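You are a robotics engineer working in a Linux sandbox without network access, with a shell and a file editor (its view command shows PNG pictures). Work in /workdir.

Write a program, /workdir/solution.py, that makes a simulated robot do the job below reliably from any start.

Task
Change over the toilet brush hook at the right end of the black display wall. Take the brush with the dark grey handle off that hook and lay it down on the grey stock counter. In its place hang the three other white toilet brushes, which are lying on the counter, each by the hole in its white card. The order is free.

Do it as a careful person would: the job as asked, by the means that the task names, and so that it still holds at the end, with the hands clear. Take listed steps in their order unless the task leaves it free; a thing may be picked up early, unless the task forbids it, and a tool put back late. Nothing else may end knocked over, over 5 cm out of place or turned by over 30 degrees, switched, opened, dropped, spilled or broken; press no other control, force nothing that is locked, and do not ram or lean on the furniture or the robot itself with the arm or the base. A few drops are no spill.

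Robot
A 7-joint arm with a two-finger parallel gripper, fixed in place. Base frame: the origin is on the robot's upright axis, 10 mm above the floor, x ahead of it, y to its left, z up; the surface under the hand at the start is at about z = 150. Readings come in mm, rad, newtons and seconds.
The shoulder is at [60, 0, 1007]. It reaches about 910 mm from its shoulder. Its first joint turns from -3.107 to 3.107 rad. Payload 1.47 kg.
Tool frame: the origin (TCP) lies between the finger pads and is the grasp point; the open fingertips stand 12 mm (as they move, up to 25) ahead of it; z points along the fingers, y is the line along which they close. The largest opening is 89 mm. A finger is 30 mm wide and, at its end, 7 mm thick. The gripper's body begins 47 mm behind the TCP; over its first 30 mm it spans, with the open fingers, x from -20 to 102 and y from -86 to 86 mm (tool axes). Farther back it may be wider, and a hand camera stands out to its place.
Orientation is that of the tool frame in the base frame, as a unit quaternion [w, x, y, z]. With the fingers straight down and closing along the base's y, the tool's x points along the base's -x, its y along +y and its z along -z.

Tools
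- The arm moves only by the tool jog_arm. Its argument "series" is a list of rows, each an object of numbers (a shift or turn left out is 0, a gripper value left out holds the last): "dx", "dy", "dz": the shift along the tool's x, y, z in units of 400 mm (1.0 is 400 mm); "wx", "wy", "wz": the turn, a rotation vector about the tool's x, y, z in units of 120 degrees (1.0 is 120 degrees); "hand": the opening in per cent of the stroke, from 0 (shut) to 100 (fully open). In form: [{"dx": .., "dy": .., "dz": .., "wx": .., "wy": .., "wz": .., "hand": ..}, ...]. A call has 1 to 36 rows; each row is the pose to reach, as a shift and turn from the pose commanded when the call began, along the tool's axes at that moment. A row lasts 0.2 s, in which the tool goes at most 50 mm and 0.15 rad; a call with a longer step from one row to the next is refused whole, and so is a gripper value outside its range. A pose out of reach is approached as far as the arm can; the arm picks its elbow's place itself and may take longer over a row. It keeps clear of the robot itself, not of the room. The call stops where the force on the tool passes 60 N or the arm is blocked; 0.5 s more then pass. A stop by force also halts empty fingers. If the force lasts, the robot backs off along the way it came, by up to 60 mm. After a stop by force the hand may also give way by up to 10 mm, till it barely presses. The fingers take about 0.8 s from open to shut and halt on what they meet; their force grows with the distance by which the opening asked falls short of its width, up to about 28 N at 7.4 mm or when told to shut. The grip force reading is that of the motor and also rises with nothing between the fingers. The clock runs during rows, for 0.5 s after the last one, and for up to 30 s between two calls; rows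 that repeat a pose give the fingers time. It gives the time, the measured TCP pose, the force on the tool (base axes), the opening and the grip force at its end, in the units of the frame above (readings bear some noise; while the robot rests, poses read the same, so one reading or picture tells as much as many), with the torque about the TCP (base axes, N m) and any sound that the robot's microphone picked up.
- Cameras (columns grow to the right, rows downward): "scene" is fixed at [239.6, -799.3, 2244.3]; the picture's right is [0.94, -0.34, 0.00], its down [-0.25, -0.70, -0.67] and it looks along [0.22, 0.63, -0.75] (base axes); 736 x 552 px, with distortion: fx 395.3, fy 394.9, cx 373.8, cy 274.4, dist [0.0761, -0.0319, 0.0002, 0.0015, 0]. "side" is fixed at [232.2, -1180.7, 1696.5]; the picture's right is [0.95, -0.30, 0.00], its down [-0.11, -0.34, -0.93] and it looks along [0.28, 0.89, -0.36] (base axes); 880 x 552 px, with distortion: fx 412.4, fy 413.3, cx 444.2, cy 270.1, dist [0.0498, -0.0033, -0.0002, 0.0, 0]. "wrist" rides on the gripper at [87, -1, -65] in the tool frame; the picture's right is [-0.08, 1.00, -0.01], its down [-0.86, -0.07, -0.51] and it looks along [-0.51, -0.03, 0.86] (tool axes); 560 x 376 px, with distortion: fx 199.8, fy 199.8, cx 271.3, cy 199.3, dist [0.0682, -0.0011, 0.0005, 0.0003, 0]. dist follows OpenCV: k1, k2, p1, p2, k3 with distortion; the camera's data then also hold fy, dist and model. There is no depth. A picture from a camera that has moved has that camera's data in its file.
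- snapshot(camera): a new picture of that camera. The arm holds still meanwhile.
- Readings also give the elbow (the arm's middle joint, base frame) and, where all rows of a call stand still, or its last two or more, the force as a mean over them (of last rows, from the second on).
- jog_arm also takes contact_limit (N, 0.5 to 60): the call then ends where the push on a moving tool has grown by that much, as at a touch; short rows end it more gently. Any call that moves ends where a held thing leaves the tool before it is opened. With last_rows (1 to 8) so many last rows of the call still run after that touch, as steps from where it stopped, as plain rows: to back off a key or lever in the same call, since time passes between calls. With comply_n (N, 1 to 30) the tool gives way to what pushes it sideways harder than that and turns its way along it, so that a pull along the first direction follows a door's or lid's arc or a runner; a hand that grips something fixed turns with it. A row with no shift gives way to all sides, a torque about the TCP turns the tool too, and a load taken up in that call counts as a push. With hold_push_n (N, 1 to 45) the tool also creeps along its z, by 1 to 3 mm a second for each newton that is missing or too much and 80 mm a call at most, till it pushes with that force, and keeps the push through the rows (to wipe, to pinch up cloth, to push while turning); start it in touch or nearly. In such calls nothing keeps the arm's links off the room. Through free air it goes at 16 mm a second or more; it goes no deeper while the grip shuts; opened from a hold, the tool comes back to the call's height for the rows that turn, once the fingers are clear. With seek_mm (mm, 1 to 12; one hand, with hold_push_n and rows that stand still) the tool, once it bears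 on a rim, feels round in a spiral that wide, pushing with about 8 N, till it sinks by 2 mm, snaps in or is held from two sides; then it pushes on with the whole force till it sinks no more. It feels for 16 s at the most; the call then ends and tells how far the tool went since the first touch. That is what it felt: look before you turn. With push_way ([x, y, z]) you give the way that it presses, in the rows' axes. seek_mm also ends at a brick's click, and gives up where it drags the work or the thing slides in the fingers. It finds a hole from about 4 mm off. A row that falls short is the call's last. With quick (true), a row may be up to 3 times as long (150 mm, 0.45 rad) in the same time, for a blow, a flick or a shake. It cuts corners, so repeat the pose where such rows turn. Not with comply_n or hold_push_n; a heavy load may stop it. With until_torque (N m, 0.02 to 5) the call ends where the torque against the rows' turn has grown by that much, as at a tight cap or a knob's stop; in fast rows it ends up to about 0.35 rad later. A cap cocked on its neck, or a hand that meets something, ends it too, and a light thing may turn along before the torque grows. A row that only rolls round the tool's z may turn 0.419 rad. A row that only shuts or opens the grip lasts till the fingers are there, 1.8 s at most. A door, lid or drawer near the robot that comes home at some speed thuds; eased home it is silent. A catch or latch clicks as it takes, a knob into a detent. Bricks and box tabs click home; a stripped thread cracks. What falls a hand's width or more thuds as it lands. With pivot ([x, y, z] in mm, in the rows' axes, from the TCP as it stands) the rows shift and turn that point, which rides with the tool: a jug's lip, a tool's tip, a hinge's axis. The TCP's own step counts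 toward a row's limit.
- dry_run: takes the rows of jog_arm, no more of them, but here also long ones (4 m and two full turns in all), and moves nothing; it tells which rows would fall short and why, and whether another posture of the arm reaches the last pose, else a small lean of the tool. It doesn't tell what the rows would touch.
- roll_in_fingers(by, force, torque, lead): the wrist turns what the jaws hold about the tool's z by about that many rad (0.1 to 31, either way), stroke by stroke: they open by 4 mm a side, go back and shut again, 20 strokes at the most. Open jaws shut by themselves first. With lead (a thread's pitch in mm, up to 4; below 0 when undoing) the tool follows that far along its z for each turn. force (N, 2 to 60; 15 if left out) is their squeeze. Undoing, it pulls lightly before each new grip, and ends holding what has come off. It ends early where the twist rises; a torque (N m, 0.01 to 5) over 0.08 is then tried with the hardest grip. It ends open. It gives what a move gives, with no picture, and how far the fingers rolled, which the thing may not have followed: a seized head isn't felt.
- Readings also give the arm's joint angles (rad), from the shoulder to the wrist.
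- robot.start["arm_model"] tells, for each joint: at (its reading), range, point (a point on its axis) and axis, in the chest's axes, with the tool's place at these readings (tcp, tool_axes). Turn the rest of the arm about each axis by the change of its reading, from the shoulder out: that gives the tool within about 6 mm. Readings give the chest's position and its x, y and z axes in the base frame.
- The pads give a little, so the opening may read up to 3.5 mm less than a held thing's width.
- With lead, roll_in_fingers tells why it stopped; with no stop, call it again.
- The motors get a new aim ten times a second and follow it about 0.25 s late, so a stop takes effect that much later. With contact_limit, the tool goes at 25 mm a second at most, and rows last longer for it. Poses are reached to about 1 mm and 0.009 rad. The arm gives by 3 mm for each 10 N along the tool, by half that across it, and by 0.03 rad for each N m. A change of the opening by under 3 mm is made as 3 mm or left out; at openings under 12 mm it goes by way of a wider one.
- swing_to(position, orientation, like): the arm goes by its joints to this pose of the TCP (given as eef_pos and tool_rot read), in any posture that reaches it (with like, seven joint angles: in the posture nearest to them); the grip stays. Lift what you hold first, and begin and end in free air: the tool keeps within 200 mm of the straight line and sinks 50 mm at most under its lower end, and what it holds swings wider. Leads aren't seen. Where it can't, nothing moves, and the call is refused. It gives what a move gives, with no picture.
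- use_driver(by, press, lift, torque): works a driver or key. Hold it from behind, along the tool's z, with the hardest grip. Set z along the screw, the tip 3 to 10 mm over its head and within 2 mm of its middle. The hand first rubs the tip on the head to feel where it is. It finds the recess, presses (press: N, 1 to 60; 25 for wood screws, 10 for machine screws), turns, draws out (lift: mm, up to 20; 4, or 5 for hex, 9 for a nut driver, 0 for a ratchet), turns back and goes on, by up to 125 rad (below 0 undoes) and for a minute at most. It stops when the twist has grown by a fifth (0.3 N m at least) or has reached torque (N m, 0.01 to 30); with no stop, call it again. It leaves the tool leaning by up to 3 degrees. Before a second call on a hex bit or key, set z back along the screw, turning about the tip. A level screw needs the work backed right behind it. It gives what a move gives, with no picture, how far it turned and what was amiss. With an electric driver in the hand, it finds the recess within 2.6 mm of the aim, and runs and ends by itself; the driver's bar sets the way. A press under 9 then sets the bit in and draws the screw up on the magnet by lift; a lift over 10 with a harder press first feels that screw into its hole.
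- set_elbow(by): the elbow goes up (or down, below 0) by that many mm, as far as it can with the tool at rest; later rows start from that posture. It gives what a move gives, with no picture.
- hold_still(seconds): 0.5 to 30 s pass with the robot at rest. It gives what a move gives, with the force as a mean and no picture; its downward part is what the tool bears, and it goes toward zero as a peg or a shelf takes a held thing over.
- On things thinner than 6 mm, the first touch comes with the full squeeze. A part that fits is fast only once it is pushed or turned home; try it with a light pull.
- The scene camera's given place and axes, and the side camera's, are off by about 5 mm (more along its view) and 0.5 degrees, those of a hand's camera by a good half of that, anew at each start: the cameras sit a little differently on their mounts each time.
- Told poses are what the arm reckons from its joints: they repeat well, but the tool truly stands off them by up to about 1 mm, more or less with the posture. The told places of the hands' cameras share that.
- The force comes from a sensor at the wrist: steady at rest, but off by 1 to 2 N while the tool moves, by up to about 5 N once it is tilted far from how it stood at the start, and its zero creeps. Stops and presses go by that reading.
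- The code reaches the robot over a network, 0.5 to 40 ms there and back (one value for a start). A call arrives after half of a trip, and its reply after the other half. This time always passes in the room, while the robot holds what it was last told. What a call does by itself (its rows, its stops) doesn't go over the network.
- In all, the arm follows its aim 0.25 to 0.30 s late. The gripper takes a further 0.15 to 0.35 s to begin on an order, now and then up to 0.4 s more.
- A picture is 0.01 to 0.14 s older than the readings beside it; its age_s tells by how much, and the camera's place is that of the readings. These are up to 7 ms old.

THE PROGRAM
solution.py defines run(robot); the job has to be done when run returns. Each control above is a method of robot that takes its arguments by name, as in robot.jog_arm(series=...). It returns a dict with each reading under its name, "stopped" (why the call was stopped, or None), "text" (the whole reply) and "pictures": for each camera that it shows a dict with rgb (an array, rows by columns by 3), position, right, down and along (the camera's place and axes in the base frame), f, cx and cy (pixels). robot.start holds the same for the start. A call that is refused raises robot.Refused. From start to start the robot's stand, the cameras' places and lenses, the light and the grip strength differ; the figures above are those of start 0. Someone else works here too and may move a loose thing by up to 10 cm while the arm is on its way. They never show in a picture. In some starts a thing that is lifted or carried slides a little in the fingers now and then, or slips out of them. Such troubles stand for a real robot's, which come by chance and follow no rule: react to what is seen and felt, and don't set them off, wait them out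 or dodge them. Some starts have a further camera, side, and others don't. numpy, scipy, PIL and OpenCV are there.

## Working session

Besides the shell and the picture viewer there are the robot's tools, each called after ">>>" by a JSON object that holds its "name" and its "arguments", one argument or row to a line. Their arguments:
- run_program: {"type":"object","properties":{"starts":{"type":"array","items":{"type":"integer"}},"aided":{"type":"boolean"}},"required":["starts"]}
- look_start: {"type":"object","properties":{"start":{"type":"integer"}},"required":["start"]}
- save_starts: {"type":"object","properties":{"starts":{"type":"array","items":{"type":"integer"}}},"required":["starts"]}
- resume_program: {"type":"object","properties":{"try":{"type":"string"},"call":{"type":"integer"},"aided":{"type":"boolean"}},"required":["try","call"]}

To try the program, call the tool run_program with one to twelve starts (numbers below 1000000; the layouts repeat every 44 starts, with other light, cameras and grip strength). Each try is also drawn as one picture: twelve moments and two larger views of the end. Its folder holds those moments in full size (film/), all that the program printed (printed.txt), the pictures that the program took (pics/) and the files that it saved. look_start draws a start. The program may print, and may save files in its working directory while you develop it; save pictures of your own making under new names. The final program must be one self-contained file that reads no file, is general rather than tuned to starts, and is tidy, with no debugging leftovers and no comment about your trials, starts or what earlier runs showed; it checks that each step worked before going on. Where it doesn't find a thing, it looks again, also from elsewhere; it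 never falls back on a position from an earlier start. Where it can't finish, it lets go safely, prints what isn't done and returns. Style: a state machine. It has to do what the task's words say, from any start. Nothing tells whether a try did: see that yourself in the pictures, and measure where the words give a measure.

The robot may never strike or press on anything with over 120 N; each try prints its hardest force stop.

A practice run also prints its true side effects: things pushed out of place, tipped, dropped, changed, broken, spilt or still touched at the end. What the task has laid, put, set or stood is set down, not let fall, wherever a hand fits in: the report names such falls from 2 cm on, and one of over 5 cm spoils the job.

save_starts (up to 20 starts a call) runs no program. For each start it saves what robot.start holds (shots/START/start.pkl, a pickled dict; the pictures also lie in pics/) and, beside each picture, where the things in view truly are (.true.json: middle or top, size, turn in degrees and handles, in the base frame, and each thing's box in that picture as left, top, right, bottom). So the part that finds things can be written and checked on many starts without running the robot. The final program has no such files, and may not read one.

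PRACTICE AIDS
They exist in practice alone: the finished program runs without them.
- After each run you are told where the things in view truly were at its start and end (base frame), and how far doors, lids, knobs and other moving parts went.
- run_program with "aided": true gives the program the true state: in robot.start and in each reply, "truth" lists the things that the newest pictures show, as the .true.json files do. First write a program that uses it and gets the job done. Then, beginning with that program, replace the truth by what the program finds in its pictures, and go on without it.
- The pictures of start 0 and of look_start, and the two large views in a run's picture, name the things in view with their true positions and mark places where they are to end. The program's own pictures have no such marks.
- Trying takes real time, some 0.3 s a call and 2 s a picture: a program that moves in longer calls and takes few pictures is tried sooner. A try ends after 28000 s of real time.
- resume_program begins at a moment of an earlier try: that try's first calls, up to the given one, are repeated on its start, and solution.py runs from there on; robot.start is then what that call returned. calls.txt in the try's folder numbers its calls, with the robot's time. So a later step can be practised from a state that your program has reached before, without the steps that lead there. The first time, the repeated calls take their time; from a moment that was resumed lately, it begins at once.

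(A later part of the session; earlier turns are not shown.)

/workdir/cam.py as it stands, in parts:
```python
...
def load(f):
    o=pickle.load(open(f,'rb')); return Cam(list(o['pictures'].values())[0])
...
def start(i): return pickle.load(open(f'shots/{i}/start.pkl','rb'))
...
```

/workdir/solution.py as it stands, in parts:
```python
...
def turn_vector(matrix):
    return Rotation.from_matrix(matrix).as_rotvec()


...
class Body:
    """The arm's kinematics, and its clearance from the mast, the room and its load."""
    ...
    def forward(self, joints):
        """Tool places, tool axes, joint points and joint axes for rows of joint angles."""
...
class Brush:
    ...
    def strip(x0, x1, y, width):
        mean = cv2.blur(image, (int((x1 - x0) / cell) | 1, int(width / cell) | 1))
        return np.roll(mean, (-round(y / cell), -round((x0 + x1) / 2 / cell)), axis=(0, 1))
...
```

```bash
cd /workdir && sed -n 283,408p parts/g_job.py
```

```text
    def measure_hook(self):
        """Measure the hook's tip closely, with the wrist posed much as it is for hanging."""
        views = self.eyes.tour(self.hook, *HOOK_TOUR, self.stray / 2)
        hook, share = fit_hook(views, Pose(self.hook.p, self.counter.R), (0, -10, 10, -20, 20),
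                               (8, 4, 4, 0.003, 0.003, 0.003))
        print("hook", show(hook), round(share, 2))  #DBG
        for i in range(len(views)): print("   without", i, show(fit_hook(views[:i] + views[i + 1:], hook, (0,), (8, 4, 4, 0.003, 0.003, 0.003))[0]))  #DBG
        if share < LIKELY:
            raise Trouble("the hook's tip is not seen")
        self.hook, self.hook_measured = hook, True
        return self.next_step()

    def pick(self):
        """Pick up a new brush: to hang it, or else to lay it where it can be taken for hanging."""
        arm = self.arm
        arm.grip(JAWS)
        self.counter_views = self.eyes.tour(self.counter, *COUNTER_TOUR, self.stray)
        brushes = find_lying(self.counter_views, self.counter)
        if not brushes:
            raise Trouble("no new brush is seen on the counter")
        self.grips = self.grips or {kind: self.grips_for_hanging(kind) for kind in (CARD_UP, CARD_DOWN)}
        choice = arm.easiest([choice for brush in brushes for choice in self.ways_to_take(*brush)])
        if not choice:
            raise Trouble("no new brush is within reach")
        kind, pose, grip, for_hanging = choice
        print("  take", kind is CARD_UP, show(pose), grip.p.round(), round(math.degrees(math.asin(grip.R[0, 2]))), for_hanging)  #DBG
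        for move, height in ((arm.travel, HOVER), (arm.line, 40)):
            move(arm.within_reach((pose * grip).shifted(height * EZ)))
            again, share = kind.fit([self.eyes.hand()], [pose], (5, 5, 0.5, 0.02, 0.004, 0.03))
            print("  again", show(again), round(share, 2))  #DBG
            if share < LIKELY or np.linalg.norm(again.p - pose.p) > 5:
                self.rise()
                raise Trouble("the brush has moved")
            pose = again
        try:
            self.take(kind, pose, grip)
        except Trouble:
            self.let_go(JAWS)
            raise
        finally:
            self.rise()
        self.vacated = pose
        self.shifts += not for_hanging
        card_seen = self.see_held()
        tipped = turn_vector((grip * self.held).R)[1]
        if abs(tipped) > rad(15):
            self.lower(pose * grip, 40)
            self.trim, self.grips = self.trim + math.copysign(8, tipped), {}
            raise Trouble("the brush tips in the fingers")
        return State.HANG if for_hanging and card_seen else State.LAY_DOWN

    def hang(self):
        """Thread the held brush's hole over the hook's tip, slide it to its place and let it go."""
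        arm, kind = self.arm, self.kind
        self.counter_views = []
        attitude = arm.easiest([(cost, [self.on_hook(kind, IN_FRONT, attitude) * self.held.inverse()], attitude)
                                for cost, attitude in ATTITUDES])
        print("  attitude", attitude is None or np.degrees(attitude))  #DBG
        if attitude is None:
            raise Trouble("the hook is out of reach with this grasp")
        arm.travel(self.aside(self.on_hook(kind, IN_FRONT, attitude) * self.held.inverse()))
        self.see_held()
        slot = max(set(SLOTS) - set(self.hung))
        try:
            offsets = ((0, 0, 0), (0, 0, 0), (0, 0, -3), (0, 0, 3), (0, 3, 0), (0, -3, 0))
            if not any(self.thread(attitude, self.hook.R @ offset) for offset in offsets):
                raise Trouble("the hole does not go over the hook")
            self.seat(slot, attitude)
        except Trouble:
            if self.gripping():
                self.hook_measured = False
                self.draw(IN_FRONT)
                arm.line(self.aside(arm.pose))
                raise
        self.hung[slot] = kind
        away = self.hook.R @ (min(-45, IN_FRONT - self.depth()), 0, 35)
        self.let_go(JAWS)
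        arm.line(arm.pose.shifted(away), 10)
        guesses = [self.on_hook(kind, slot, (0, rad(swing), 0)) for swing in (0, -4, 4)]
        pose, share = kind.fit([self.eyes.hand()], guesses, HUNG)
        hole = self.hook.inverse()(pose(kind.hole))
        print("  hangs", hole.round(1), kind.shares, show(pose))  #DBG
        if share < LIKELY or np.linalg.norm(hole[1:]) > 12 or len(self.hung) == len(SLOTS):
            return State.CHECK_HOOK
        return self.next_step()

    def check_hook(self):
        """Count from the side how many of the brushes that were let go do hang on the hook."""
        views = self.eyes.tour(self.counter, *WALL_TOUR, self.stray)
        shafts = []
        for x in range(0, SLOTS[0] + 40, 12):
            pose, share = CARD_UP.fit(views, [self.on_hook(CARD_UP, x)], HUNG, shaft_only=True)
            place = self.hook.inverse()(pose(CARD_UP.balance * EX))
            if share > LIKELY and abs(place[1]) < 20 and all(abs(place[0] - other) > 15 for other in shafts):
                print("  shaft", place.round(1), round(share, 2))  #DBG
                shafts.append(place[0])
        if len(shafts) < len(self.hung):
            self.failures[self.state] += 1
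            if self.failures[self.state] % 2:
                return State.CHECK_HOOK
            self.hung = dict(list(self.hung.items())[:len(shafts)])
        return self.next_step()

    def check_counter(self):
        """See that the old brush lies on the counter."""
        if not self.see_old(self.eyes.tour(self.counter, *COUNTER_TOUR, self.stray)):
            raise Trouble("the old brush is not seen on the counter")
        return State.FINISH if len(self.hung) == len(SLOTS) else self.next_step()

    def finish(self):
        """Put down whatever is still held, and tell what is left undone."""
        for yaw in (0, 180, 90, -90):
            if self.kind and self.gripping():
                try:
                    self.set_down(self.counter * level(self.kind.height * EZ, rad(yaw)) * Pose(-self.kind.balance * EX), 60)
                except (Trouble, self.robot.Refused) as trouble:
                    print(f"FINISH: {trouble}")
        undone = [text for done, text in (
            (self.old_off, "the brush with the dark grey handle has not been taken off the hook"),
            (self.old_lies, "the brush with the dark grey handle is not seen lying on the counter"),
            (len(self.hung) == len(SLOTS), f"only {len(self.hung)} of the {len(SLOTS)} new brushes hang on the hook"),
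            (not self.gripping(), "a brush is still in the hand")) if not done]
        print("Not done: " + "; ".join(undone) if undone else "Done: the hook is changed over.")

    # ------------------------------------------------------------ shared steps
```

```bash
cd /workdir && cat parts/d_view.py parts/e_fit.py
```

```text
# ---------------------------------------------------------------- pictures

class View:
    """One picture with its camera. fix corrects the told pose, in the camera's own axes."""

    def __init__(self, picture, fix=None, tool=None, opening=0.0):
        self.rgb = np.asarray(picture["rgb"]).astype(np.float32)
        self.grey = self.rgb.mean(axis=2)
        self.pale = self.rgb.min(axis=2)
        axes = np.array([picture["right"], picture["down"], picture["along"]], float).T
        self.told = Pose(picture["position"], turn(turn_vector(axes)))
        self.pose = self.told * (fix or Pose())
        self.focal = np.array([picture["f"], picture.get("fy", picture["f"])], float)
        self.centre = np.array([picture["cx"], picture["cy"]], float)
        self.dist = np.array(picture.get("dist", np.zeros(5)), float)
        self.tool = tool
        self.open = np.pad(np.ones(np.array(self.grey.shape) - 4, np.float32), 2)
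        if tool is not None:
            self._mask_gripper(opening / 2)

    def _mask_gripper(self, half):
        tip = fingertip_reach(2 * half) + 4
        parts = [[(x, y, z) for x in (-20, 31) for y in (-62, 62) for z in (-60, -45)]]
        for side in (-1, 1):
            pad = [(x, side * y, tip - 40) for x in (-19, 19) for y in (half - 3, half + 22)]
            parts.append(pad + [(x, side * y, tip) for x in (-19, 19) for y in (half - 3, half + 13)])
            parts.append(pad + [(x, side * y, -48) for x in (-22, 22) for y in (12, half + 55)])
        for corners in parts:
            outline = self.project(self.tool(corners)).clip(-3000, 3000).astype(np.int32)
            cv2.fillConvexPoly(self.open, cv2.convexHull(outline), 0)

    def project(self, points):
        local = (points - self.pose.p) @ self.pose.R
        depth = np.maximum(local[..., 2], 0.45 * np.hypot(local[..., 0], local[..., 1]) + 1e-6)
        x, y = local[..., 0] / depth, local[..., 1] / depth
        k1, k2, p1, p2, k3 = self.dist
        r2 = x * x + y * y
        radial = 1 + r2 * (k1 + r2 * (k2 + r2 * k3))
        bent = np.stack([x * radial + 2 * p1 * x * y + p2 * (r2 + 2 * x * x),
                         y * radial + p1 * (r2 + 2 * y * y) + 2 * p2 * x * y], axis=-1)
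        return bent * self.focal + self.centre

    def rays(self, pixels):
        K = np.array([[self.focal[0], 0, self.centre[0]], [0, self.focal[1], self.centre[1]], [0, 0, 1]])
        flat = cv2.undistortPoints(np.asarray(pixels, float).reshape(-1, 1, 2), K, self.dist)[:, 0]
        return unit(np.c_[flat, np.ones(len(flat))]) @ self.pose.R.T

    def read(self, image, points):
        """The image's values at a 2-D array of world points, and which of them are in sight."""
        pixels = self.project(points)
        return sample(image, pixels), sample(self.open, pixels) > 0.99


def fingertip_reach(opening):
    """How far the fingertips stand ahead of the TCP."""
    return 25 - 13 * (opening / 89) ** 2.5


def sample(image, pixels):
    pixels = pixels.astype(np.float32)
    return cv2.remap(image, pixels[..., 0], pixels[..., 1], cv2.INTER_LINEAR, borderMode=cv2.BORDER_REPLICATE)


def blur(image, sigma):
    return cv2.GaussianBlur(image, (0, 0), sigma)


def peak_shift(left, middle, right):
    """The offset of a parabola's top from the middle one of three samples."""
    return np.clip(0.5 * (right - left) / np.maximum(2 * middle - left - right, 1e-9), -0.5, 0.5)


def floor_plan(centre, half, cell):
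    """A level square of points round centre: rows run along y, columns along x."""
    steps = np.arange(-half, half + cell, cell)
    return centre + steps[None, :, None] * EX + steps[:, None, None] * EY


def grain(view, plan):
    """The fine texture that a view shows on a plane, with plain edges held down."""
    grey, seen = view.read(view.grey, plan)
    fine = blur(grey, 0.8) - blur(grey, 3)
    return fine / np.sqrt(blur(fine * fine, 3) + 0.3) * seen, seen


def calibrate(views, centre):
    """The hand camera's correction and the counter's height, from its grain in several views."""
    unknown = np.zeros(7 + 6 * len(views))
    spread = np.r_[[3] * 3, [0.006] * 3, 20, np.tile([0.35] * 3 + [0.0008] * 3, len(views))]

    def on_counter(values, index, rays):
        values = values * spread
        pose = views[index].told.nudged(values[7 + 6 * index:]).nudged(values)
        rays = rays @ pose.R.T
        return pose.p[:2] + rays[:, :2] * ((centre[2] + values[6] - pose.p[2]) / rays[:, 2:])

    def misfit(values):
        return np.concatenate([(on_counter(values, i, a) - on_counter(values, j, b)).ravel()
                               for i, j, a, b in pairs])

    for search in (24, 5):
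        plan = floor_plan(centre + unknown[6] * spread[6] * EZ, 400, 1.25)
        pairs = match_grain(views, plan, search)
        if sum(len(pair[2]) for pair in pairs) < 40:
            raise Trouble("the counter's top is not seen well enough")
        for scale in (8, 3, 1, 0.6):
            weights = 1 / np.hypot(scale, misfit(unknown)) / 1.5
            unknown = optimize.least_squares(lambda v: np.r_[misfit(v) * weights, v], unknown, max_nfev=5).x
        fix = Pose().nudged(unknown * spread)
        for view in views:
            view.pose = view.told * fix
    print("calib", (unknown * spread)[:3].round(2), np.degrees((unknown * spread)[3:6]).round(2), "h", round(centre[2] + unknown[6] * spread[6], 2), "n", [len(p[2]) for p in pairs], "res", np.median(np.abs(misfit(unknown))).round(2), "arm", np.abs(unknown[7:]).max().round(1))  #DBG
    return fix, centre[2] + unknown[6] * spread[6]


def match_grain(views, plan, search, half=16):
    """For each pair of views, the rays (camera axes) to patches of a plane that both show."""
    grains = [grain(view, plan) for view in views]
    whole = [ndimage.minimum_filter(seen, 2 * half + 9) for _, seen in grains]
    cell = plan[0, 1, 0] - plan[0, 0, 0]
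    spots = range(half + search, len(plan) - half - search, 24)
    pairs = []
    for i, j in zip(*np.triu_indices(len(views), 1)):
        first, second = [], []
        for row, col in ((r, c) for r in spots for c in spots if whole[i][r, c] and whole[j][r, c]):
            wide = half + search
            score = cv2.matchTemplate(grains[j][0][row - wide:row + wide, col - wide:col + wide],
                                      grains[i][0][row - half:row + half, col - half:col + half],
                                      cv2.TM_CCOEFF_NORMED)
            r, c = np.unravel_index(score.argmax(), score.shape)
            if score[r, c] > 0.45 and 0 < min(r, c) and max(r, c) < 2 * search \
                    and (score > 0.7 * score[r, c]).sum() < 14:
                shift = (c - search + peak_shift(*score[r, c - 1:c + 2]),
                         r - search + peak_shift(*score[r - 1:r + 2, c]), 0)
                first.append(plan[row, col])
                second.append(plan[row, col] + cell * np.array(shift))
        if first:
            pairs.append((i, j, views[i].pose.inverse()(first), views[j].pose.inverse()(second)))
    return pairs


# ---------------------------------------------------------------- fitting outlines to pictures

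def edge(begin, end, spacing=3.0, radii=(0, 0), flat=0.0):
    """Rows (point, tangent, radius, flattening in z) along an edge that has the thing on its left as seen."""
    begin, end = np.array(begin, float), np.array(end, float)
    count = int(np.linalg.norm(end - begin) / spacing) + 2
    return np.c_[np.linspace(begin, end, count), np.tile(unit(end - begin), (count, 1)),
                 np.linspace(*radii, count), np.full(count, flat)]


def rod(begin, end, radii, spacing=3.0, flat=0.0):
    """Both sides of a round or oval rod."""
    return np.r_[edge(begin, end, spacing, radii, flat), edge(end, begin, spacing, radii[::-1], flat)]


def silhouette(outline, eye):
    """Where an outline's edges lie when seen from eye, and their outward directions."""
    points, tangents, radii, flat = np.split(outline, (3, 6, 7), axis=1)
    sight = eye - points
    sight -= tangents * (sight * tangents).sum(axis=1, keepdims=True)
    outward = np.cross(tangents, unit(sight))
    radii = radii * (1 - flat * outward[:, 2:] ** 2)
    share = np.minimum(radii / np.linalg.norm(sight, axis=1, keepdims=True), 0.9)
    return points + radii * (share * unit(sight) + np.sqrt(1 - share ** 2) * outward), outward


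def find_edges(view, image, outline, pose, search):
    """Look across each edge, up to search mm, for the place where the image drops outwards."""
    points, outward = silhouette(outline, pose.inverse()(view.pose.p))
    pixels = view.project(pose(points))
    along = unit(view.project(pose(points + 0.5 * outline[:, 3:6])) - pixels)
    across = view.project(pose(points + outward)) - pixels
    across -= along * (across * along).sum(axis=1, keepdims=True)
    reach = np.maximum(2.0, search * np.linalg.norm(across, axis=1))
    across = unit(across)
    steps = np.arange(-2 * int(min(reach.max(), 40)) - 4, 2 * int(min(reach.max(), 40)) + 5) / 2
    profile = np.mean([sample(image, (pixels + side * along)[:, None] + steps[:, None] * across[:, None])
                       for side in (-1.5, -0.5, 0.5, 1.5)], axis=0)
    drop = -ndimage.gaussian_filter1d(profile, 1.6, axis=1, order=1, mode="nearest")
    crests = np.maximum(drop, 0) * (drop == ndimage.maximum_filter1d(drop, 3, axis=1))
    crests = (crests * np.maximum(0, 1 - (steps / (1.3 * reach[:, None])) ** 2))[:, 1:-1]
    best = crests.argmax(axis=1) + 1
    before, top, after = (drop[np.arange(len(best)), best + k] for k in (-1, 0, 1))
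    offset = steps[best] + peak_shift(before, top, after) / 2
    seen = sample(view.open, pixels[None])[0] > 0.99
    weight = seen * crests.any(axis=1) * np.clip((top - 1) / 2, 0, 1)
    return points, pixels + offset[:, None] * across, across, weight, seen


def fit_outline(sights, pose, spread, searches, tolerance):
    """Move a pose till its outlines lie on the edges of the sights (view, image, outline).

    spread tells how far the pose may be off. Returns the pose and, for each sight, one value
    per outline row: 1 within tolerance (pixels) of an edge, 0 off it, NaN out of sight.
    """
    change, spread = np.zeros(6), np.array(spread)

    def misfit(values):
        moved = pose.nudged(values * spread)
        return np.concatenate([((view.project(moved(points)) - found) * across).sum(axis=1)
                               for (view, _, _), (points, found, across, _, _) in zip(sights, edges)])

    for search in searches:
        edges = [find_edges(*sight, pose.nudged(change * spread), search) for sight in sights]
        strength = np.concatenate([found[3] for found in edges])
        for scale in np.geomspace(max(tolerance, search), max(tolerance / 2, search / 6), 5):
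            errors = misfit(change)
            J = np.array([(misfit(change + 0.01 * step) - errors) / 0.01 for step in np.eye(6)])
            weighted = J * strength / (1 + (errors / scale) ** 2) ** 2
            change -= np.linalg.solve(weighted @ J.T + np.eye(6), weighted @ errors + change)
    hits = np.where(np.concatenate([found[4] for found in edges]),
                    (np.abs(misfit(change)) < tolerance) & (strength > 0.2), np.nan)
    return pose.nudged(change * spread), np.split(hits, np.cumsum([len(s[2]) for s in sights])[:-1])


def support(hits):
    """The share of the edge rows in sight that lie on an edge; a few rows alone count for little."""
    return float(np.nansum(hits) / (np.isfinite(hits).sum() + 2))
```

```bash
cd /workdir && cat parts/f_find.py; ls runs | tail -5; ls runs/*033* | head -30; cat hd.sh sm.sh lg.sh exm.sh mk.sh
```

```text
# ---------------------------------------------------------------- the things, and finding them

WIRE_RADIUS = 2.3
TIP = np.array([-18.5, 0, 9.3])     # from the hook's bend; its x runs to the wall, its z up
CARD_LENGTH, CARD_WIDTH, CARD_OFFSET = 166.2, 79.7, 11.3
SHAFT_HEIGHT = 11.5


class Brush:
    """A kind of brush. Its frame lies at the top of the bare white shaft, x towards the hole."""

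    def __init__(self, hole, balance, height, parts, discs, face=0):
        self.face = face            # 1 with a wide card on the +z side of the handle, -1 on the other
        self.hole = np.array([hole, 0, 3 * face])   # between the handle's eye and the card's wider hole
        self.balance = balance      # x of the centre of mass
        self.height = height        # of the shaft's axis when it lies flat
        self.parts = parts          # outlines, the shaft's first; each has to fit where it is in sight
        self.discs = np.array(discs, float)     # (x, y, radius) of discs that cover it

    def parts_in_sight(self, views, pose):
        return [part for part in self.parts
                if sum(view.read(view.grey, pose([part[:, :3]]))[1].sum() for view in views) >= 12]

    def fit(self, views, guesses, spread, shaft_only=False):
        """The pose near one of the guesses that suits the views best, and how well they bear it out (0 to 1)."""
        parts = self.parts[:1] if shaft_only else self.parts_in_sight(views, guesses[0])
        if not parts:
            return guesses[0], 0.0
        if len(parts) == 1:
            spread = np.multiply(spread, (0, 1, 1, 0, 1, 1))
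        middle = Pose(self.balance * EX)
        outline = np.concatenate(parts)
        outline[:, 0] -= self.balance
        sights = [(view, view.pale, outline) for view in views]
        starts = [(guesses[0], (3, 1.5, 1))] + [(guess, (12, 6, 3, 1.5, 1)) for guess in guesses]
        best, most = None, [-1]
        for guess, searches in starts:
            pose, hits = fit_outline(sights, guess * middle, spread, searches, 1.2)
            hits = np.split(np.array(hits), np.cumsum([len(part) for part in parts])[:-1], axis=1)
            shares = [support(part) for part in hits]
            if sum(shares) > sum(most) + 0.05:
                best, most = pose * middle.inverse(), shares
            if min(most) > 0.85:
                break
        self.shares = [round(s, 2) for s in most]  #DBG
        return best, (min(most) + sum(most) / len(most)) / 2


def carded_brush(face):
    w, z = CARD_WIDTH / 2, face * CARD_OFFSET
    shaft = rod((-18, 0, 0), (-190, 0, 0), (10.3, 8.7), 4)
    rim = np.r_[edge((7, -w, z), (CARD_LENGTH - 7, -w, z)), edge((CARD_LENGTH - 7, w, z), (7, w, z)),
                edge((CARD_LENGTH, 7 - w, z), (CARD_LENGTH, w - 7, z))]
    corner = [((8, w), (5, w)), ((1.9, w - 0.7), (0.7, w - 1.9)), ((0, w - 4.5), (0, 25))]
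    corners = np.concatenate([np.r_[edge((x0, y0, z), (x1, y1, z), 1), edge((x1, -y1, z), (x0, -y0, z), 1)]
                              for (x0, y0), (x1, y1) in corner])
    discs = [(x, 0, 46) for x in (20, 62, 104, 146)] + [(x, 0, 24) for x in range(-200, -20, 32)]
    discs += [(-240, 0, 36), (-275, 22 * face, 36)]
    return Brush(145.2, -108, SHAFT_HEIGHT, [shaft, rim, corners], discs, face)


CARD_UP, CARD_DOWN = carded_brush(1), carded_brush(-1)
OLD_BRUSH = Brush(132.5, -95, 18,
                  [rod((-4, 0, 0), (-180, 0, 0), (11.1, 9.3), 4, 0.18), edge((0, -5, 8.5), (0, 5, 8.5), 0.7)],
                  [(x, 3, 24) for x in range(-230, 180, 30)] + [(-250, -25, 44), (-285, -25, 44)])


def strip_means(image, cell):
    """A function that gives the image's mean over a strip placed relative to each cell."""
    def strip(x0, x1, y, width):
        mean = cv2.blur(image, (int((x1 - x0) / cell) | 1, int(width / cell) | 1))
        return np.roll(mean, (-round(y / cell), -round((x0 + x1) / 2 / cell)), axis=(0, 1))
    return strip


def peaks_of(score, size, least, count=8):
    peaks = np.argwhere((score == ndimage.maximum_filter(score, size)) & (score > least))
    return sorted(map(tuple, peaks), key=lambda peak: -score[peak])[:count]


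def spot_lying(view, centre, half):
    """Rough poses of lying brushes: a pale shaft with a wide card at one end, bristles at the other."""
    cell = 4.0
    plan = floor_plan(centre + SHAFT_HEIGHT * EZ, half, cell)
    pale, seen = view.read(blur(view.pale, 0.6), plan)
    pale = np.log(np.where(seen, pale, np.median(pale[seen]) if seen.any() else 0) + 20).astype(np.float32)
    size, middle = pale.shape, (len(pale) - 1) / 2
    best, heading = np.zeros(size, np.float32), np.zeros(size)
    for degrees in range(0, 360, 3):
        spin = cv2.getRotationMatrix2D((middle, middle), degrees, 1)
        strip = strip_means(cv2.warpAffine(pale, spin, size, borderMode=cv2.BORDER_REPLICATE), cell)
        white, ground = [], []
        for x in (-185, -125, -65):
            white.append(strip(x, x + 50, 0, 8))
            ground.append(np.maximum(strip(x, x + 50, 22, 8), strip(x, x + 50, -22, 8)))
        for y in (-26, 26):
            white += [strip(8, 32, y, 12), strip(50, 150, y, 12)]
            ground += [strip(-32, -8, y, 12), strip(-130, -40, y, 12)]
        white, ground = np.array(white), np.array(ground)
        bristles = ground.mean(axis=0) - strip(-265, -215, 0, 52)
        card_end = white.mean(axis=0) - strip(180, 200, 0, 60) + 0.2
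        contrast = np.log(np.clip([*(white - ground), bristles, card_end], 1e-4, 0.4)).mean(axis=0)
        score = np.exp(contrast - 2.5 * white.std(axis=0) - 2 * ground.std(axis=0))
        score = cv2.warpAffine(score, spin, size, flags=cv2.WARP_INVERSE_MAP | cv2.INTER_LINEAR)
        heading[score > best] = rad(degrees)
        best = np.maximum(best, score)
    return [(level(plan[peak], heading[peak]), float(best[peak])) for peak in peaks_of(best, 19, 0.08)]


def spot_hanging(views, frame, low, high):
    """Places in a box where an upright white shaft ends under a dark handle, as all views agree."""
    cell = 4.0
    xs, ys, zs = (np.arange(a, b, step) for a, b, step in zip(low, high, (2 * cell, cell, cell)))
    wall = ys[:, None, None] * EY + zs[None, :, None] * EZ
    images = [np.log(view.pale + 20) for view in views]
    score = np.ones((len(xs), len(ys), len(zs)), np.float32)
    for layer, x in zip(score, xs):
        for view, image in zip(views, images):
            pale, seen = view.read(image, frame(wall + x * EX))
            strip = strip_means(pale, cell)
            contrasts = [strip(z, z + 40, 0, 4) - np.maximum(strip(z, z + 40, 28, 8), strip(z, z + 40, -28, 8))
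                         for z in (-44, -84)]
            contrasts += [strip(-24, -4, 0, 4) - strip(4, z, 0, 4) for z in (24, 80)]
            layer *= seen * np.maximum(0, np.min(contrasts, axis=0))
    score **= 1 / len(views)
    return [(frame((xs[i], ys[j], zs[k])), float(score[i, j, k])) for i, j, k in peaks_of(score, 15, 0.25)]


def fit_hook(views, guess, shifts, spread):
    """The pose of the hook's bend from its grey wire before coloured goods, and the tip's support."""
    radii = (WIRE_RADIUS, WIRE_RADIUS)
    tip, bar = rod(0.1 * TIP, 0.95 * TIP, radii, 1), rod((3, 0, 0), (90, 0, 0), radii, 2)
    sights = [(view, view.pale - 1.5 * view.rgb.max(axis=2), np.r_[tip, bar]) for view in views]
    fits = [fit_outline(sights, guess * Pose(shift * EX), spread, (8, 4, 2, 2), 2.5) for shift in shifts]
    return max(((pose, support(np.array(hits)[:, :len(tip)])) for pose, hits in fits), key=lambda fit: fit[1])


def room_heading(views):
    """The direction of the room's level edges, to within a quarter turn."""
    trials = np.radians(np.arange(0, 90, 0.05))
    votes = np.zeros(len(trials))
    for view in views:
        lines = cv2.createLineSegmentDetector().detect(np.uint8(16 * np.sqrt(view.grey.clip(0, 254))))[0][:, 0]
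        lengths = np.linalg.norm(lines[:, :2] - lines[:, 2:], axis=1)
        normals = unit(np.cross(view.rays(lines[:, :2]), view.rays(lines[:, 2:])))
        useful = (lengths > 20) & (np.abs(normals[:, 2]) > 0.1) & (np.abs(normals[:, 2]) < 0.95)
        useful &= sample(view.open, (lines[None, :, :2] + lines[None, :, 2:]) / 2)[0] > 0.5
        headings = np.arctan2(normals[useful, 1], normals[useful, 0])
        votes += np.exp((np.cos(4 * (headings - trials[:, None])) - 1) / (4 * rad(1)) ** 2) @ lengths[useful]
    return float(trials[votes.argmax()])


def bare_counter(views, plan):
    """Where the counter's top is bare, and where its grain, alike in several views, proves that."""
    fines, sights = zip(*(grain(view, plan) for view in views))
    tones = [blur(np.log(view.read(view.rgb, plan)[0] + 10), 1.8) for view in views]
    evens = [seen & (ndimage.maximum_filter(np.hypot(*np.gradient(tone.min(axis=2))), 5) < 0.035)
             for tone, seen in zip(tones, sights)]
    pairs = list(itertools.combinations([fine * even for fine, even in zip(fines, evens)], 2))
    alike = blur(sum(a * b for a, b in pairs), 5) / (blur(sum(np.abs(a * b) for a, b in pairs), 5) + 0.1)
    grained = ndimage.binary_opening((sum(evens) > 1) & (alike > 0.45), iterations=10)
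    if not grained.any():
        raise Trouble("the counter's top is not seen")
    votes = sum(even & (np.abs(tone - np.median(tone[grained & even], axis=0)).max(axis=2) < 0.25)
                for tone, even in zip(tones, evens) if (grained & even).any())
    bare = (votes > 0) & (grained | (2 * votes >= sum(sights)))
    holes, _ = ndimage.label(~bare)
    return bare | (np.bincount(holes.ravel())[holes] < 150), grained


def counter_top(views, plan):
    """The cells of a plan that lie safely within the counter's edges."""
    grained = bare_counter(views, plan)[1]
    rows, cols = (np.flatnonzero(count > 0.12 * count.max()) for count in (grained.sum(axis=1), grained.sum(axis=0)))
    top = np.zeros_like(grained)
    top[1:rows.max(), cols.min() + 5:max(0, cols.max() - 25)] = True
    return top
033_start201
033_start205
033_start209
033_start213
033_start214
runs/033_start136:
calls.txt
film
film.png
log.txt
map020.png
map037.png
map040.png
map073.png
pics
printed.txt
solution.py
strides.txt
w001.pkl
w002.pkl
w003.pkl
w004.pkl
w005.pkl
w006.pkl
w007.pkl
w008.pkl
w009.pkl
w010.pkl
w011.pkl
w012.pkl
w013.pkl
w014.pkl
w015.pkl
w016.pkl
w017.pkl
#!/bin/bash
# in-hand changes: per carry, list of slides (x,z,pitch); '.' = none, '?' = poor fit
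python3 - "$@" <<'P'
import sys,re,glob,os
for r in sorted(sum((glob.glob(f'/workdir/runs/{a}*') for a in sys.argv[1:]),[])):
    f=r+'/log.txt' if os.path.exists(r+'/log.txt') else r+'/printed.txt'
    o=r.split('/')[-1]
    for l in open(f):
        if l.startswith('=='): st=l.split()[1]
        if l.startswith('  take'): take=l.split()[1][0]+l.split()[-2]
        if l.startswith('  grip'): take=take if st=='PICK' else 'old'; o+=' | '+take+' '
        if 'left the tool' in l or 'slipped' in l: o+='LOST'
        if l.startswith('  held ['):
            g=[[float(x) for x in re.findall(r'-?[\d.]+',s)] for s in re.findall(r'\[[^\]]*\]',l)]
            o+='?' if min(g[0])<.45 or len(g[0])<2 else f'({g[2][0]:.0f},{g[2][2]:.0f},{g[3][1]:.0f})' if (g[2][0]**2+g[2][2]**2)**.5>2.6 or abs(g[3][1])>3 else '.'
    print(o)
P
#!/bin/bash
# summary of anomalies
for r in /workdir/runs/$1*; do echo "## $(basename $r) $(grep '^==' $r/log.txt | awk '{printf "%s ", substr($2,1,1) tolower(substr($2,2,1))}')"
grep 'OFF\|SHORT\|REFUSED\|MISS\|TIGHT\|^[A-Z_]*: ' $r/log.txt | sed 's/  */ /g' | cut -c1-170; done
#!/bin/bash
# usage: lg.sh run [from] [to]
f=/workdir/runs/$1/log.txt; [ -f $f ] || f=/workdir/runs/$1/printed.txt
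grep -v '^  go _glide True\|^  handle\|^VIA 1\|^  tried\|stop changed.*)$' $f | awk '/^  pic/{printf "[%s]",$2;next}{print}' | sed 's/  */ /g;s/\[ /[/g' | cut -c1-190 | sed -n "${2:-1},${3:-400}p"
#!/bin/bash
# build solution.py = parts + experiment (overrides run)
cd /workdir; cat parts/*.py $1 > solution.py; python3 -m py_compile solution.py
#!/bin/bash
cd /workdir
if [ "$1" = final ]; then cat parts/*.py | grep -v '#DBG' > solution.py; else cat parts/*.py > solution.py; fi
python3 -m py_compile solution.py && wc -l solution.py
```

```bash
cd /workdir && ./hd.sh 017 023 033; for s in 209 214; do echo "#### $s"; grep -n 'left the tool' runs/033_start$s/calls.txt | cut -c1-200; grep -n -B22 'left the tool' runs/033_start$s/log.txt | grep -v 'pic\|handle' | cut -c1-200; done
```

```text
017_start101 | old ..(12,-5,9)(-7,0,-5) | T35 ..(0,3,-0).(-0,4,-0)... | T35 .(0,4,0)... | F5 .(5,-0,-2) | F35 (6,-2,1)(5,-5,5)............LOST | F35 .(4,-1,2).(-2,-6,2)...
017_start102 | old ..(11,-6,4)(-6,0,-6) | T45 .(8,7,-5)(3,-3,-1) | T45 .(-2,8,0)(-1,3,1).. | T35 .(-2,8,1)... | F-5 ??(-6,-9,8)(-15,1,-2) | F35 .(12,-6,7)(-0,-6,-2) | F35 ..(4,-4,-0) | F35 .(8,-5,4)(-1,-5,-2) | F35 .(6,-5,4)(0,-5,-2) | F35 (-0,-3,-2)(3,6,3)...
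017_start103 | old ..(5,-6,1)(-5,1,-5) | T40 .(5,5,-1)... | T35 .(-1,4,2)... | F5 ?? | F35 (0,-3,-2)LOST
017_start105
017_start106 | old ..(2,-1,0). | T40 .(-1,5,2)... | T10 ?? | T40 (0,-3,-2)(-1,5,2).. | T40 .(-1,5,2)... | F0 ?? | F35 .(-1,4,1)...
017_start107 | old ...(3,-3,-0) | T45 .(-1,4,2)(-1,6,-1).. | T10 ?? | T45 .???????? | T45 .?? | T45 .?? | T45 .(-1,8,2)?(0,3,-0). | F-10 ?? | F35 .(-1,5,2)...
017_start108 | old ..(6,1,-10)(-5,0,-8) | T35 .(-1,4,1)... | T25 .(-1,3,1)... | F20 (5,-16,-32)??????(-8,2,10)?(19,-4,-6)?
017_start110 | old ..(12,-3,1)(-2,-2,-6) | T35 (0,-4,-2).(-0,-4,-2) | T35 (0,-4,-2)(0,3,0)(0,-4,-2) | T35 (1,-4,-2)(0,3,0)(0,-3,-2) | T35 (1,-3,-2)(-0,3,-0)(-0,-4,-2) | T35 (1,-4,-2)(0,3,1)(-0,-3,-2) | T35 (1,-3,-2).
023_start136 | old ..(9,-2,5)(-4,-2,-4) | T45 .????(-24,3,-1) | T45 (1,-3,-2)??(-5,8,8)(-0,4,2)... | F10 ??? | F40 (-0,-4,-2)(-5,5,2)...
023_start138 | old ..(10,-2,-3)(-7,-0,-10) | T45 .(-1,3,1)... | T10 ??? | T45 .(-5,4,-1)..(-2,-2,-4)....(1,-1,-6)(0,-3,-1)......(1,0,-6). | T45 ..... | F5 ??? | F45 ...??
023_start146 | old ..(1,-3,2)(4,-2,3) | T40 (0,-3,-2)(-1,6,3)... | T35 (1,-2,-2)(-2,6,3)... | F-5 ??? | F35 (0,-4,-2)(-0,6,2)...
023_start147 | old ..(10,-5,8)(-5,-0,-5) | T35 (0,-4,-2)(-1,5,3)... | T35 .(-1,4,2)... | F5 ..(0,-3,0) | F35 .(-0,4,1)...
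023_start149 | old ..(9,-4,6)(-6,0,-5) | T40 .(-1,6,3)... | T35 .(-1,5,2)... | F5 ??? | F35 (-0,-3,-2)(-0,6,3)...
023_start152 | old ..(10,-6,6)(-6,1,-5) | T40 .(-1,5,2)... | T10 ??? | T40 (1,-3,-1)(-2,5,2)... | F10 ??? | F35 .(-0,4,2)...
023_start154 | old ..(9,-4,6)(-5,-0,-4) | T35 .(-1,6,2)... | T10 ??? | T35 .(-0,5,2)... | F-20 ??? | F35 .(-0,4,2)...
023_start163 | old ..(7,-3,6)(-2,-2,-3) | T40 .(-1,2,1)... | T35 (2,-4,-2)(-1,6,3)... | F10 (-1,-4,-2).. | F40 .(-1,5,1)...
033_start136 | old ..(6,-2,12). | T45 .????(0,-3,5)?? | T45 (1,-4,-2)(2,7,1)(-1,5,2)(-0,3,2). | T45 (0,-3,-2)(-5,6,-2)(-1,4,1).. | F10 ??? | F40 .(-0,6,2)...
033_start177 | old ..(-2,-3,5)(2,-2,-1) | T40 (2,-2,-1)(-1,6,-0)... | T40 (1,4,-1).... | F10 ??? | F40 .(4,2,-0).(-3,-0,0).
033_start178 | old ..(12,-5,11)(-7,-2,-8) | T40 .(3,6,-7)... | T40 .(0,6,-0)... | F10 ... | F40 .....
033_start181 | old ..(10,-4,6)(-6,0,-4) | T40 ..... | T0 ??? | T40 ..... | F-15 ??? | F40 .....
033_start184 | old ..(9,-2,6)(-6,-2,-8) | T40 .(-9,2,-10)... | T40 .(-3,4,-2).(-3,2,-1)(-3,4,-2)... | F10 ??. | F40 .(2,2,-2)...
033_start186 | old ..(9,-3,6). | T40 ..... | T40 ..... | F0 (0,-3,-1).. | F40 .....
033_start192 | old ..(3,-0,3)(5,-4,0) | T40 ..... | T5 ??? | T40 .(-4,5,-4)... | F-25 ????? | F0 ??? | F40 .....
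033_start201 | old ..(3,-3,-4)(3,-1,0) | T40 (1,-3,-2)(0,2,-7)(-0,8,4)(-1,4,2). | T10 ??? | T40 (-0,-3,-1)(-1,8,-6)(-5,3,-1).. | F10 ??? | F40 .(-3,4,-0)...
033_start205 | old ..(9,-5,6)(-6,1,-5) | T40 .(-0,3,2)... | T10 ??? | T40 ..... | F-15 ? | F-15 ??? | F40 .....
033_start209 | old ..(9,-4,1)(-3,-0,-9) | T40 ..... | T25 (2,2,-4)(-6,4,-1)... | F5 ..(0,-4,-2) | F40 (5,-3,-2)LOST
033_start213 | old ..(7,-2,5)(-6,-3,-12) | T40 (3,-2,-3)(-0,3,-2)... | T40 .(1,5,-6)... | F30 .(-7,0,-1)...
033_start214 | old ..(1,-1,-22)(-2,-2,-7) | T45 (1,-2,-9)(-6,3,-4)... | T45 .(-7,-4,-18)... | F10 ??? | F45 .LOST
#### 209
168-  held [0.82, 0.94] hole [258.1   1.   35.6] d [ 0.1  0.1 -3.7] [ 0.2 -2.   0.2] 18.7
169-  laid at 4.8 True [-0.4, -0.2, -0.2]
170-== PICK 338.2
175-  lying False [ 561.5 -380.6  915.4] [ 1.2  0.  -5.6] [0.99, 0.98, 0.98] 0.33
178-  tried [0.98, 0.25, 0.14]
179-  take False [ 561.5 -380.6  915.4] [ 1.2  0.  -5.6] [-108.    0.   19.] 40 True
181-  again [ 561.9 -381.5  915.6] [ 1.4 -0.  -5.7] 0.95
183-  again [ 561.5 -381.4  915.5] [ 1.3  0.  -5.7] 0.94
184-  grip 19.1 [0.3, 0.3, -0.6] 28.4
186-  held [0.89, 0.97, 0.95] hole [187.   -1.3 178.8] d [ 5.4  0.  -2.9] [ 1.  -2.2  0.6] 18.7
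187-== HANG 364.4
188-  attitude [ 0. 13.  0.]
189-VIA 1 lack 0 off 0.57 [46. 71.]
190:HANG: a swing was stopped: the held thing left the tool; the commanded pose is now the measured one
#### 214
180-  laid at 8.9 True [0.1, -0.4, -2.3]
181-== PICK 387.5
186-  lying False [ 511.5 -349.4  916.7] [ 0.9  0.1 10.3] [0.99, 0.98, 0.98] 0.3
190-  tried [0.98, 0.31, 0.24, 0.36]
191-  take False [ 511.5 -349.4  916.7] [ 0.9  0.1 10.3] [-109.    0.   19.] 45 True
193-  again [ 511.9 -349.2  916.5] [ 1.2  0.2 10.3] 0.95
195-  again [ 511.8 -349.4  916.5] [ 1.2  0.2 10.3] 0.96
196-  grip 19.2 [0.5, -1.2, 0.0] 27.4
198-  held [0.78, 0.96, 0.95] hole [167.2   0.2 191.7] d [-0.5 -0.7 -0.7] [-0.2 -0.9  0. ] 19.2
199-== HANG 417.2
200-  attitude [ 0. 10.  0.]
201-VIA 1 lack 0 off 1.37 [48. 39.]
202:HANG: a swing was stopped: the held thing left the tool; the commanded pose is now the measured one
```

```bash
cd /workdir && head -5 runs/033_start209/calls.txt; cat runs/033_start209/printed.txt | head -30; cat ex14.py; cat exlib.py | head -60
```

```text
1 0.1 s snapshot
2 5.0 s jog_arm
3 6.4 s swing_to
4 7.8 s swing_to
5 9.2 s swing_to
HANG: a swing was stopped: the held thing left the tool; the commanded pose is now the measured one
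PICK: no new brush is seen on the counter
PICK: no new brush is seen on the counter
PICK: no new brush is seen on the counter
PICK: no new brush is seen on the counter
PICK: no new brush is seen on the counter
PICK: no new brush is seen on the counter
PICK: no new brush is seen on the counter
PICK: no new brush is seen on the counter
PICK: no new brush is seen on the counter
PICK: no new brush is seen on the counter
Not done: only 2 of the 3 new brushes hang on the hook
def run(robot):
    np.set_printoptions(precision=2, suppress=True, linewidth=200)
    import builtins; log = open("log.txt", "w"); globals()["print"] = lambda *a: builtins.print(*a, file=log, flush=True)
    for o in robot.start.get("truth") or []:
        if o["name"] == "brush hook": F = level(o["top"], rad(o["yaw"] + 90))
    j=Job(robot); a=j.arm; j.survey(); j.hook=F*Pose((-133,0,-3.7)); j.furnish(j.counter,j.hook)
    brushes=find_lying(j.eyes.tour(j.counter,*COUNTER_TOUR,0),j.counter)
    kind,pose=min([b for b in brushes if b[0] is CARD_UP and a.body.posture(b[1]*grasp(-120,rad(45)))[1]<6],key=lambda b:j.counter.inverse()(b[1].p)[0]); home=pose
    for stride in (.6,.3):
      Arm.STRIDE=stride
      for tilt in (45,35):
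        out=[]
        for s in (-12,0,12):
            grip=grasp(kind.balance+s,rad(tilt))
            a.travel(a.within_reach((pose*grip).shifted(100*EZ)))
            pose=kind.fit([j.eyes.hand()],[home],LYING)[0]
            j.take(kind,pose,grip); j.rise()
            def pitch():
                ok=j.see_held(); c=(grip*j.held)((0,0,11)); return f"{math.degrees(math.atan2(c[2]-11,108-s)):.0f}/{c[0]:.0f}"+('' if ok else '?')
            p=[pitch()]
            a.travel(j.aside(j.on_hook(kind,IN_FRONT,(0,.17,0))*grip)); p.append(pitch())
            a.travel(a.within_reach((home*grip).shifted(120*EZ))); p.append(pitch())
            out.append(f"[{s}: "+' '.join(p)+"]")
            j.lower(home*j.held.inverse(),25); pose=home
        builtins.print(stride,tilt,*out)

import pickle
np.set_printoptions(precision=2,suppress=True,linewidth=200)
def setup(robot):
    a=Arm(robot); th=robot.start['truth']
    h=[o for o in th if o['name']=='brush hook'][0]
    F=level(h['top'],rad(h['yaw']+90))
    a.body.room=[(F,(-368,-1800,-1700),(228,-484,-750)),(F,(100,-450,-2000),(500,2000,1000)),(F,(228,-2000,-2000),(500,2000,1000)),(F,(-900,40,-2000),(-400,1000,-505)),(F,(-45,105,-90),(200,200,400)),(F,(-150,-60,-450),(200,40,140))]
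    return a,F,th
def snap(a,name,cam='wrist'):
    o=a.robot.snapshot(camera=cam); o['pose']=(a.reading['eef_pos'],a.reading['tool_rot']); o['q']=a.reading['joint angles']
    pickle.dump(o,open(f'{name}.pkl','wb')); return o
def say(a,t):
    r=a.reading; print(t,r['time'],r['eef_pos'],'F',r['force'],'T',r['ft_torque'],'w',r['grip_width'],r['gripper_force'],r['stopped'])
def down(F,p,yaw,tilt=0): return F*level(p,rad(yaw))*Pose(R=turn(-rad(tilt)*EY)@POINT_DOWN)
def ahead(F,p,yaw,pitch): return F*level(p,rad(yaw))*Pose(R=turn(-rad(pitch)*EY)@POINT_AHEAD)
CAM=np.array([87,0,-65.]); LOOK=np.array([-.51,0,.86])
def aim(P,dist): return P*Pose(-CAM-dist*LOOK)
```

```bash
cd /workdir; for s in 209 214; do echo "#### $s"; t=$(grep '^== HANG' runs/033_start$s/log.txt | tail -1 | awk '{print $3}'); awk -v t=$t '$2>=t-8 && $2<=t+16' runs/033_start$s/calls.txt; grep -A2 'left the tool' runs/033_start$s/log.txt | head -4; done; ls runs/033_start209/film
```

```text
#### 209
267 356.8 s jog_arm
268 359.8 s jog_arm
269 361.3 s jog_arm
270 362.9 s jog_arm
271 364.4 s jog_arm
272 364.4 s snapshot
273 366.9 s swing_to
274 368.1 s swing_to
275 369.2 s swing_to
276 370.4 s swing_to
277 371.5 s swing_to
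278 372.5 s swing_to
279 373.5 s swing_to
280 374.7 s swing_to
281 376.0 s swing_to
282 377.6 s jog_arm
283 378.7 s swing_to
284 379.9 s swing_to
HANG: a swing was stopped: the held thing left the tool; the commanded pose is now the measured one
== PICK 376.0
  pic 62
#### 214
291 409.6 s jog_arm
292 412.6 s jog_arm
293 414.1 s jog_arm
294 415.7 s jog_arm
295 417.2 s jog_arm
296 417.2 s snapshot
297 420.0 s swing_to
298 421.1 s swing_to
299 422.1 s swing_to
300 423.1 s swing_to
301 424.2 s swing_to
302 425.3 s swing_to
303 426.6 s swing_to
304 428.1 s jog_arm
305 429.5 s swing_to
306 430.7 s swing_to
307 432.0 s swing_to
308 432.0 s snapshot
HANG: a swing was stopped: the held thing left the tool; the commanded pose is now the measured one
== PICK 426.6
  pic 62
00_0s.png
01_17s.png
02_44s.png
03_67s.png
04_95s.png
05_121s.png
06_161s.png
07_207s.png
08_258s.png
09_323s.png
10_400s.png
11_471s.png
```

View /workdir/runs/033_start214/film.png

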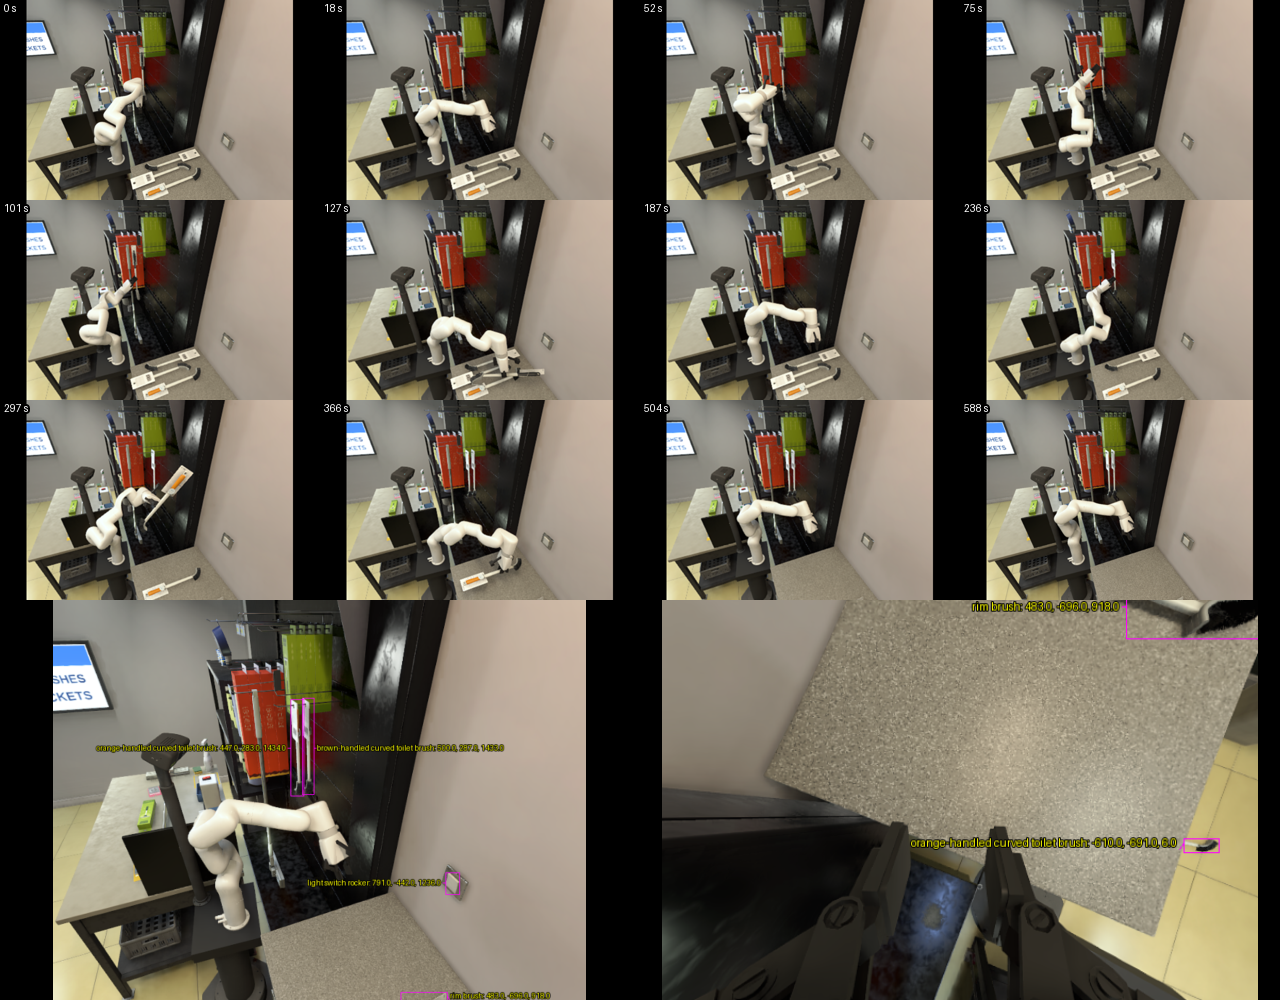

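```bash
cd /workdir && cat > t27.py <<'E'
import pickle,sys,numpy as np
import solution as S
from solution import *
np.set_printoptions(precision=2,suppress=True,linewidth=200)
for s,(c0,c1) in ((209,(273,281)),(214,(297,303))):
    st=pickle.load(open(f'shots/{s%44}/start.pkl','rb'))
    b=Body(st)
    calls=[l.split() for l in open(f'runs/033_start{s}/calls.txt')]
    sw=[c for c in calls if c[3]=='swing_to']
    rows=[np.array(l.split(),float) for l in open(f'runs/033_start{s}/strides.txt') if l.strip()]
    print(s,len(sw),len(rows))
    for c,r in zip(sw,rows):
        if c0<=int(c[0])<=c1:
            p,R,_,_=b.forward(np.array([r[:7],r[7:14],r[14:21]]))
            print(c[0],c[1],'to',p[2].round(),'d',np.linalg.norm(p[1]-p[0]).round(),'rot',turn_vector(R[0].T@R[1]),'grav in tool',-R[2][2],'miss',np.linalg.norm(p[2]-p[1]).round(), 'dq',r[7:14]-r[:7])
E
python3 t27.py; tail -30 runs/033_start209/printed.txt | cut -c1-300 | tail -5
```

```text
209 190 190
273 366.9 to [ 464. -333. 1092.] d 55.0 rot [ 0.01 -0.13  0.06] grav in tool [-0.53  0.06  0.84] miss 1.0 dq [ 0.12 -0.05 -0.04 -0.09 -0.27  0.14  0.36]
274 368.1 to [ 456. -310. 1129.] d 44.0 rot [-0.09 -0.13  0.11] grav in tool [-0.41  0.03  0.91] miss 1.0 dq [ 0.1  -0.04 -0.02 -0.1  -0.26  0.15  0.36]
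275 369.2 to [ 435. -303. 1171.] d 48.0 rot [-0.17 -0.07  0.17] grav in tool [-0.35 -0.06  0.93] miss 1.0 dq [ 0.12 -0.05 -0.04 -0.09 -0.26  0.14  0.36]
276 370.4 to [ 400. -312. 1224.] d 62.0 rot [-0.21  0.01  0.23] grav in tool [-0.39 -0.17  0.91] miss 2.0 dq [ 0.11 -0.04 -0.03 -0.1  -0.26  0.15  0.36]
277 371.5 to [ 357. -325. 1284.] d 75.0 rot [-0.2   0.09  0.3 ] grav in tool [-0.53 -0.2   0.83] miss 1.0 dq [ 0.13 -0.05 -0.04 -0.09 -0.27  0.14  0.37]
278 372.5 to [ 396. -269. 1283.] d 68.0 rot [-0.08  0.16 -0.1 ] grav in tool [-0.62 -0.32  0.71] miss 1.0 dq [ 0.25 -0.05  0.03  0.11 -0.24  0.04  0.18]
279 373.5 to [ 429. -204. 1297.] d 73.0 rot [-0.02  0.23 -0.06] grav in tool [-0.75 -0.37  0.55] miss 1.0 dq [ 0.26 -0.05  0.02  0.11 -0.25  0.04  0.19]
280 374.7 to [ 453. -126. 1321.] d 84.0 rot [ 0.04  0.28 -0.  ] grav in tool [-0.87 -0.36  0.33] miss 1.0 dq [ 0.28 -0.05  0.02  0.11 -0.26  0.05  0.19]
281 376.0 to [ 458.  -37. 1353.] d 96.0 rot [0.12 0.3  0.07] grav in tool [-0.96 -0.27  0.1 ] miss 2.0 dq [ 0.23 -0.05  0.04  0.11 -0.24  0.03  0.18]
214 266 266
297 420.0 to [ 414. -349. 1095.] d 46.0 rot [ 0.   -0.17 -0.08] grav in tool [-0.57 -0.04  0.82] miss 1.0 dq [ 0.14 -0.04 -0.04 -0.11 -0.26  0.05  0.2 ]
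298 421.1 to [ 414. -340. 1142.] d 47.0 rot [-0.07 -0.16 -0.05] grav in tool [-0.43 -0.12  0.9 ] miss 1.0 dq [ 0.15 -0.05 -0.05 -0.11 -0.26  0.05  0.2 ]
299 422.1 to [ 406. -338. 1196.] d 54.0 rot [-0.14 -0.14 -0.01] grav in tool [-0.31 -0.25  0.92] miss 1.0 dq [ 0.14 -0.04 -0.04 -0.11 -0.26  0.05  0.2 ]
300 423.1 to [ 391. -343. 1258.] d 64.0 rot [-0.19 -0.1   0.04] grav in tool [-0.23 -0.4   0.89] miss 1.0 dq [ 0.12 -0.04 -0.02 -0.11 -0.26  0.05  0.2 ]
301 424.2 to [ 366. -351. 1330.] d 76.0 rot [-0.21 -0.05  0.1 ] grav in tool [-0.24 -0.56  0.8 ] miss 1.0 dq [ 0.13 -0.04 -0.03 -0.11 -0.26  0.05  0.2 ]
302 425.3 to [ 330. -361. 1405.] d 83.0 rot [-0.21 -0.    0.16] grav in tool [-0.34 -0.67  0.67] miss 1.0 dq [ 0.14 -0.05 -0.04 -0.1  -0.26  0.05  0.2 ]
303 426.6 to [ 280. -372. 1476.] d 89.0 rot [-0.2   0.03  0.22] grav in tool [-0.5  -0.69  0.53] miss 1.0 dq [ 0.16 -0.05 -0.05 -0.11 -0.27  0.06  0.21]
PICK: no new brush is seen on the counter
PICK: no new brush is seen on the counter
PICK: no new brush is seen on the counter
PICK: no new brush is seen on the counter
Not done: only 2 of the 3 new brushes hang on the hook
```

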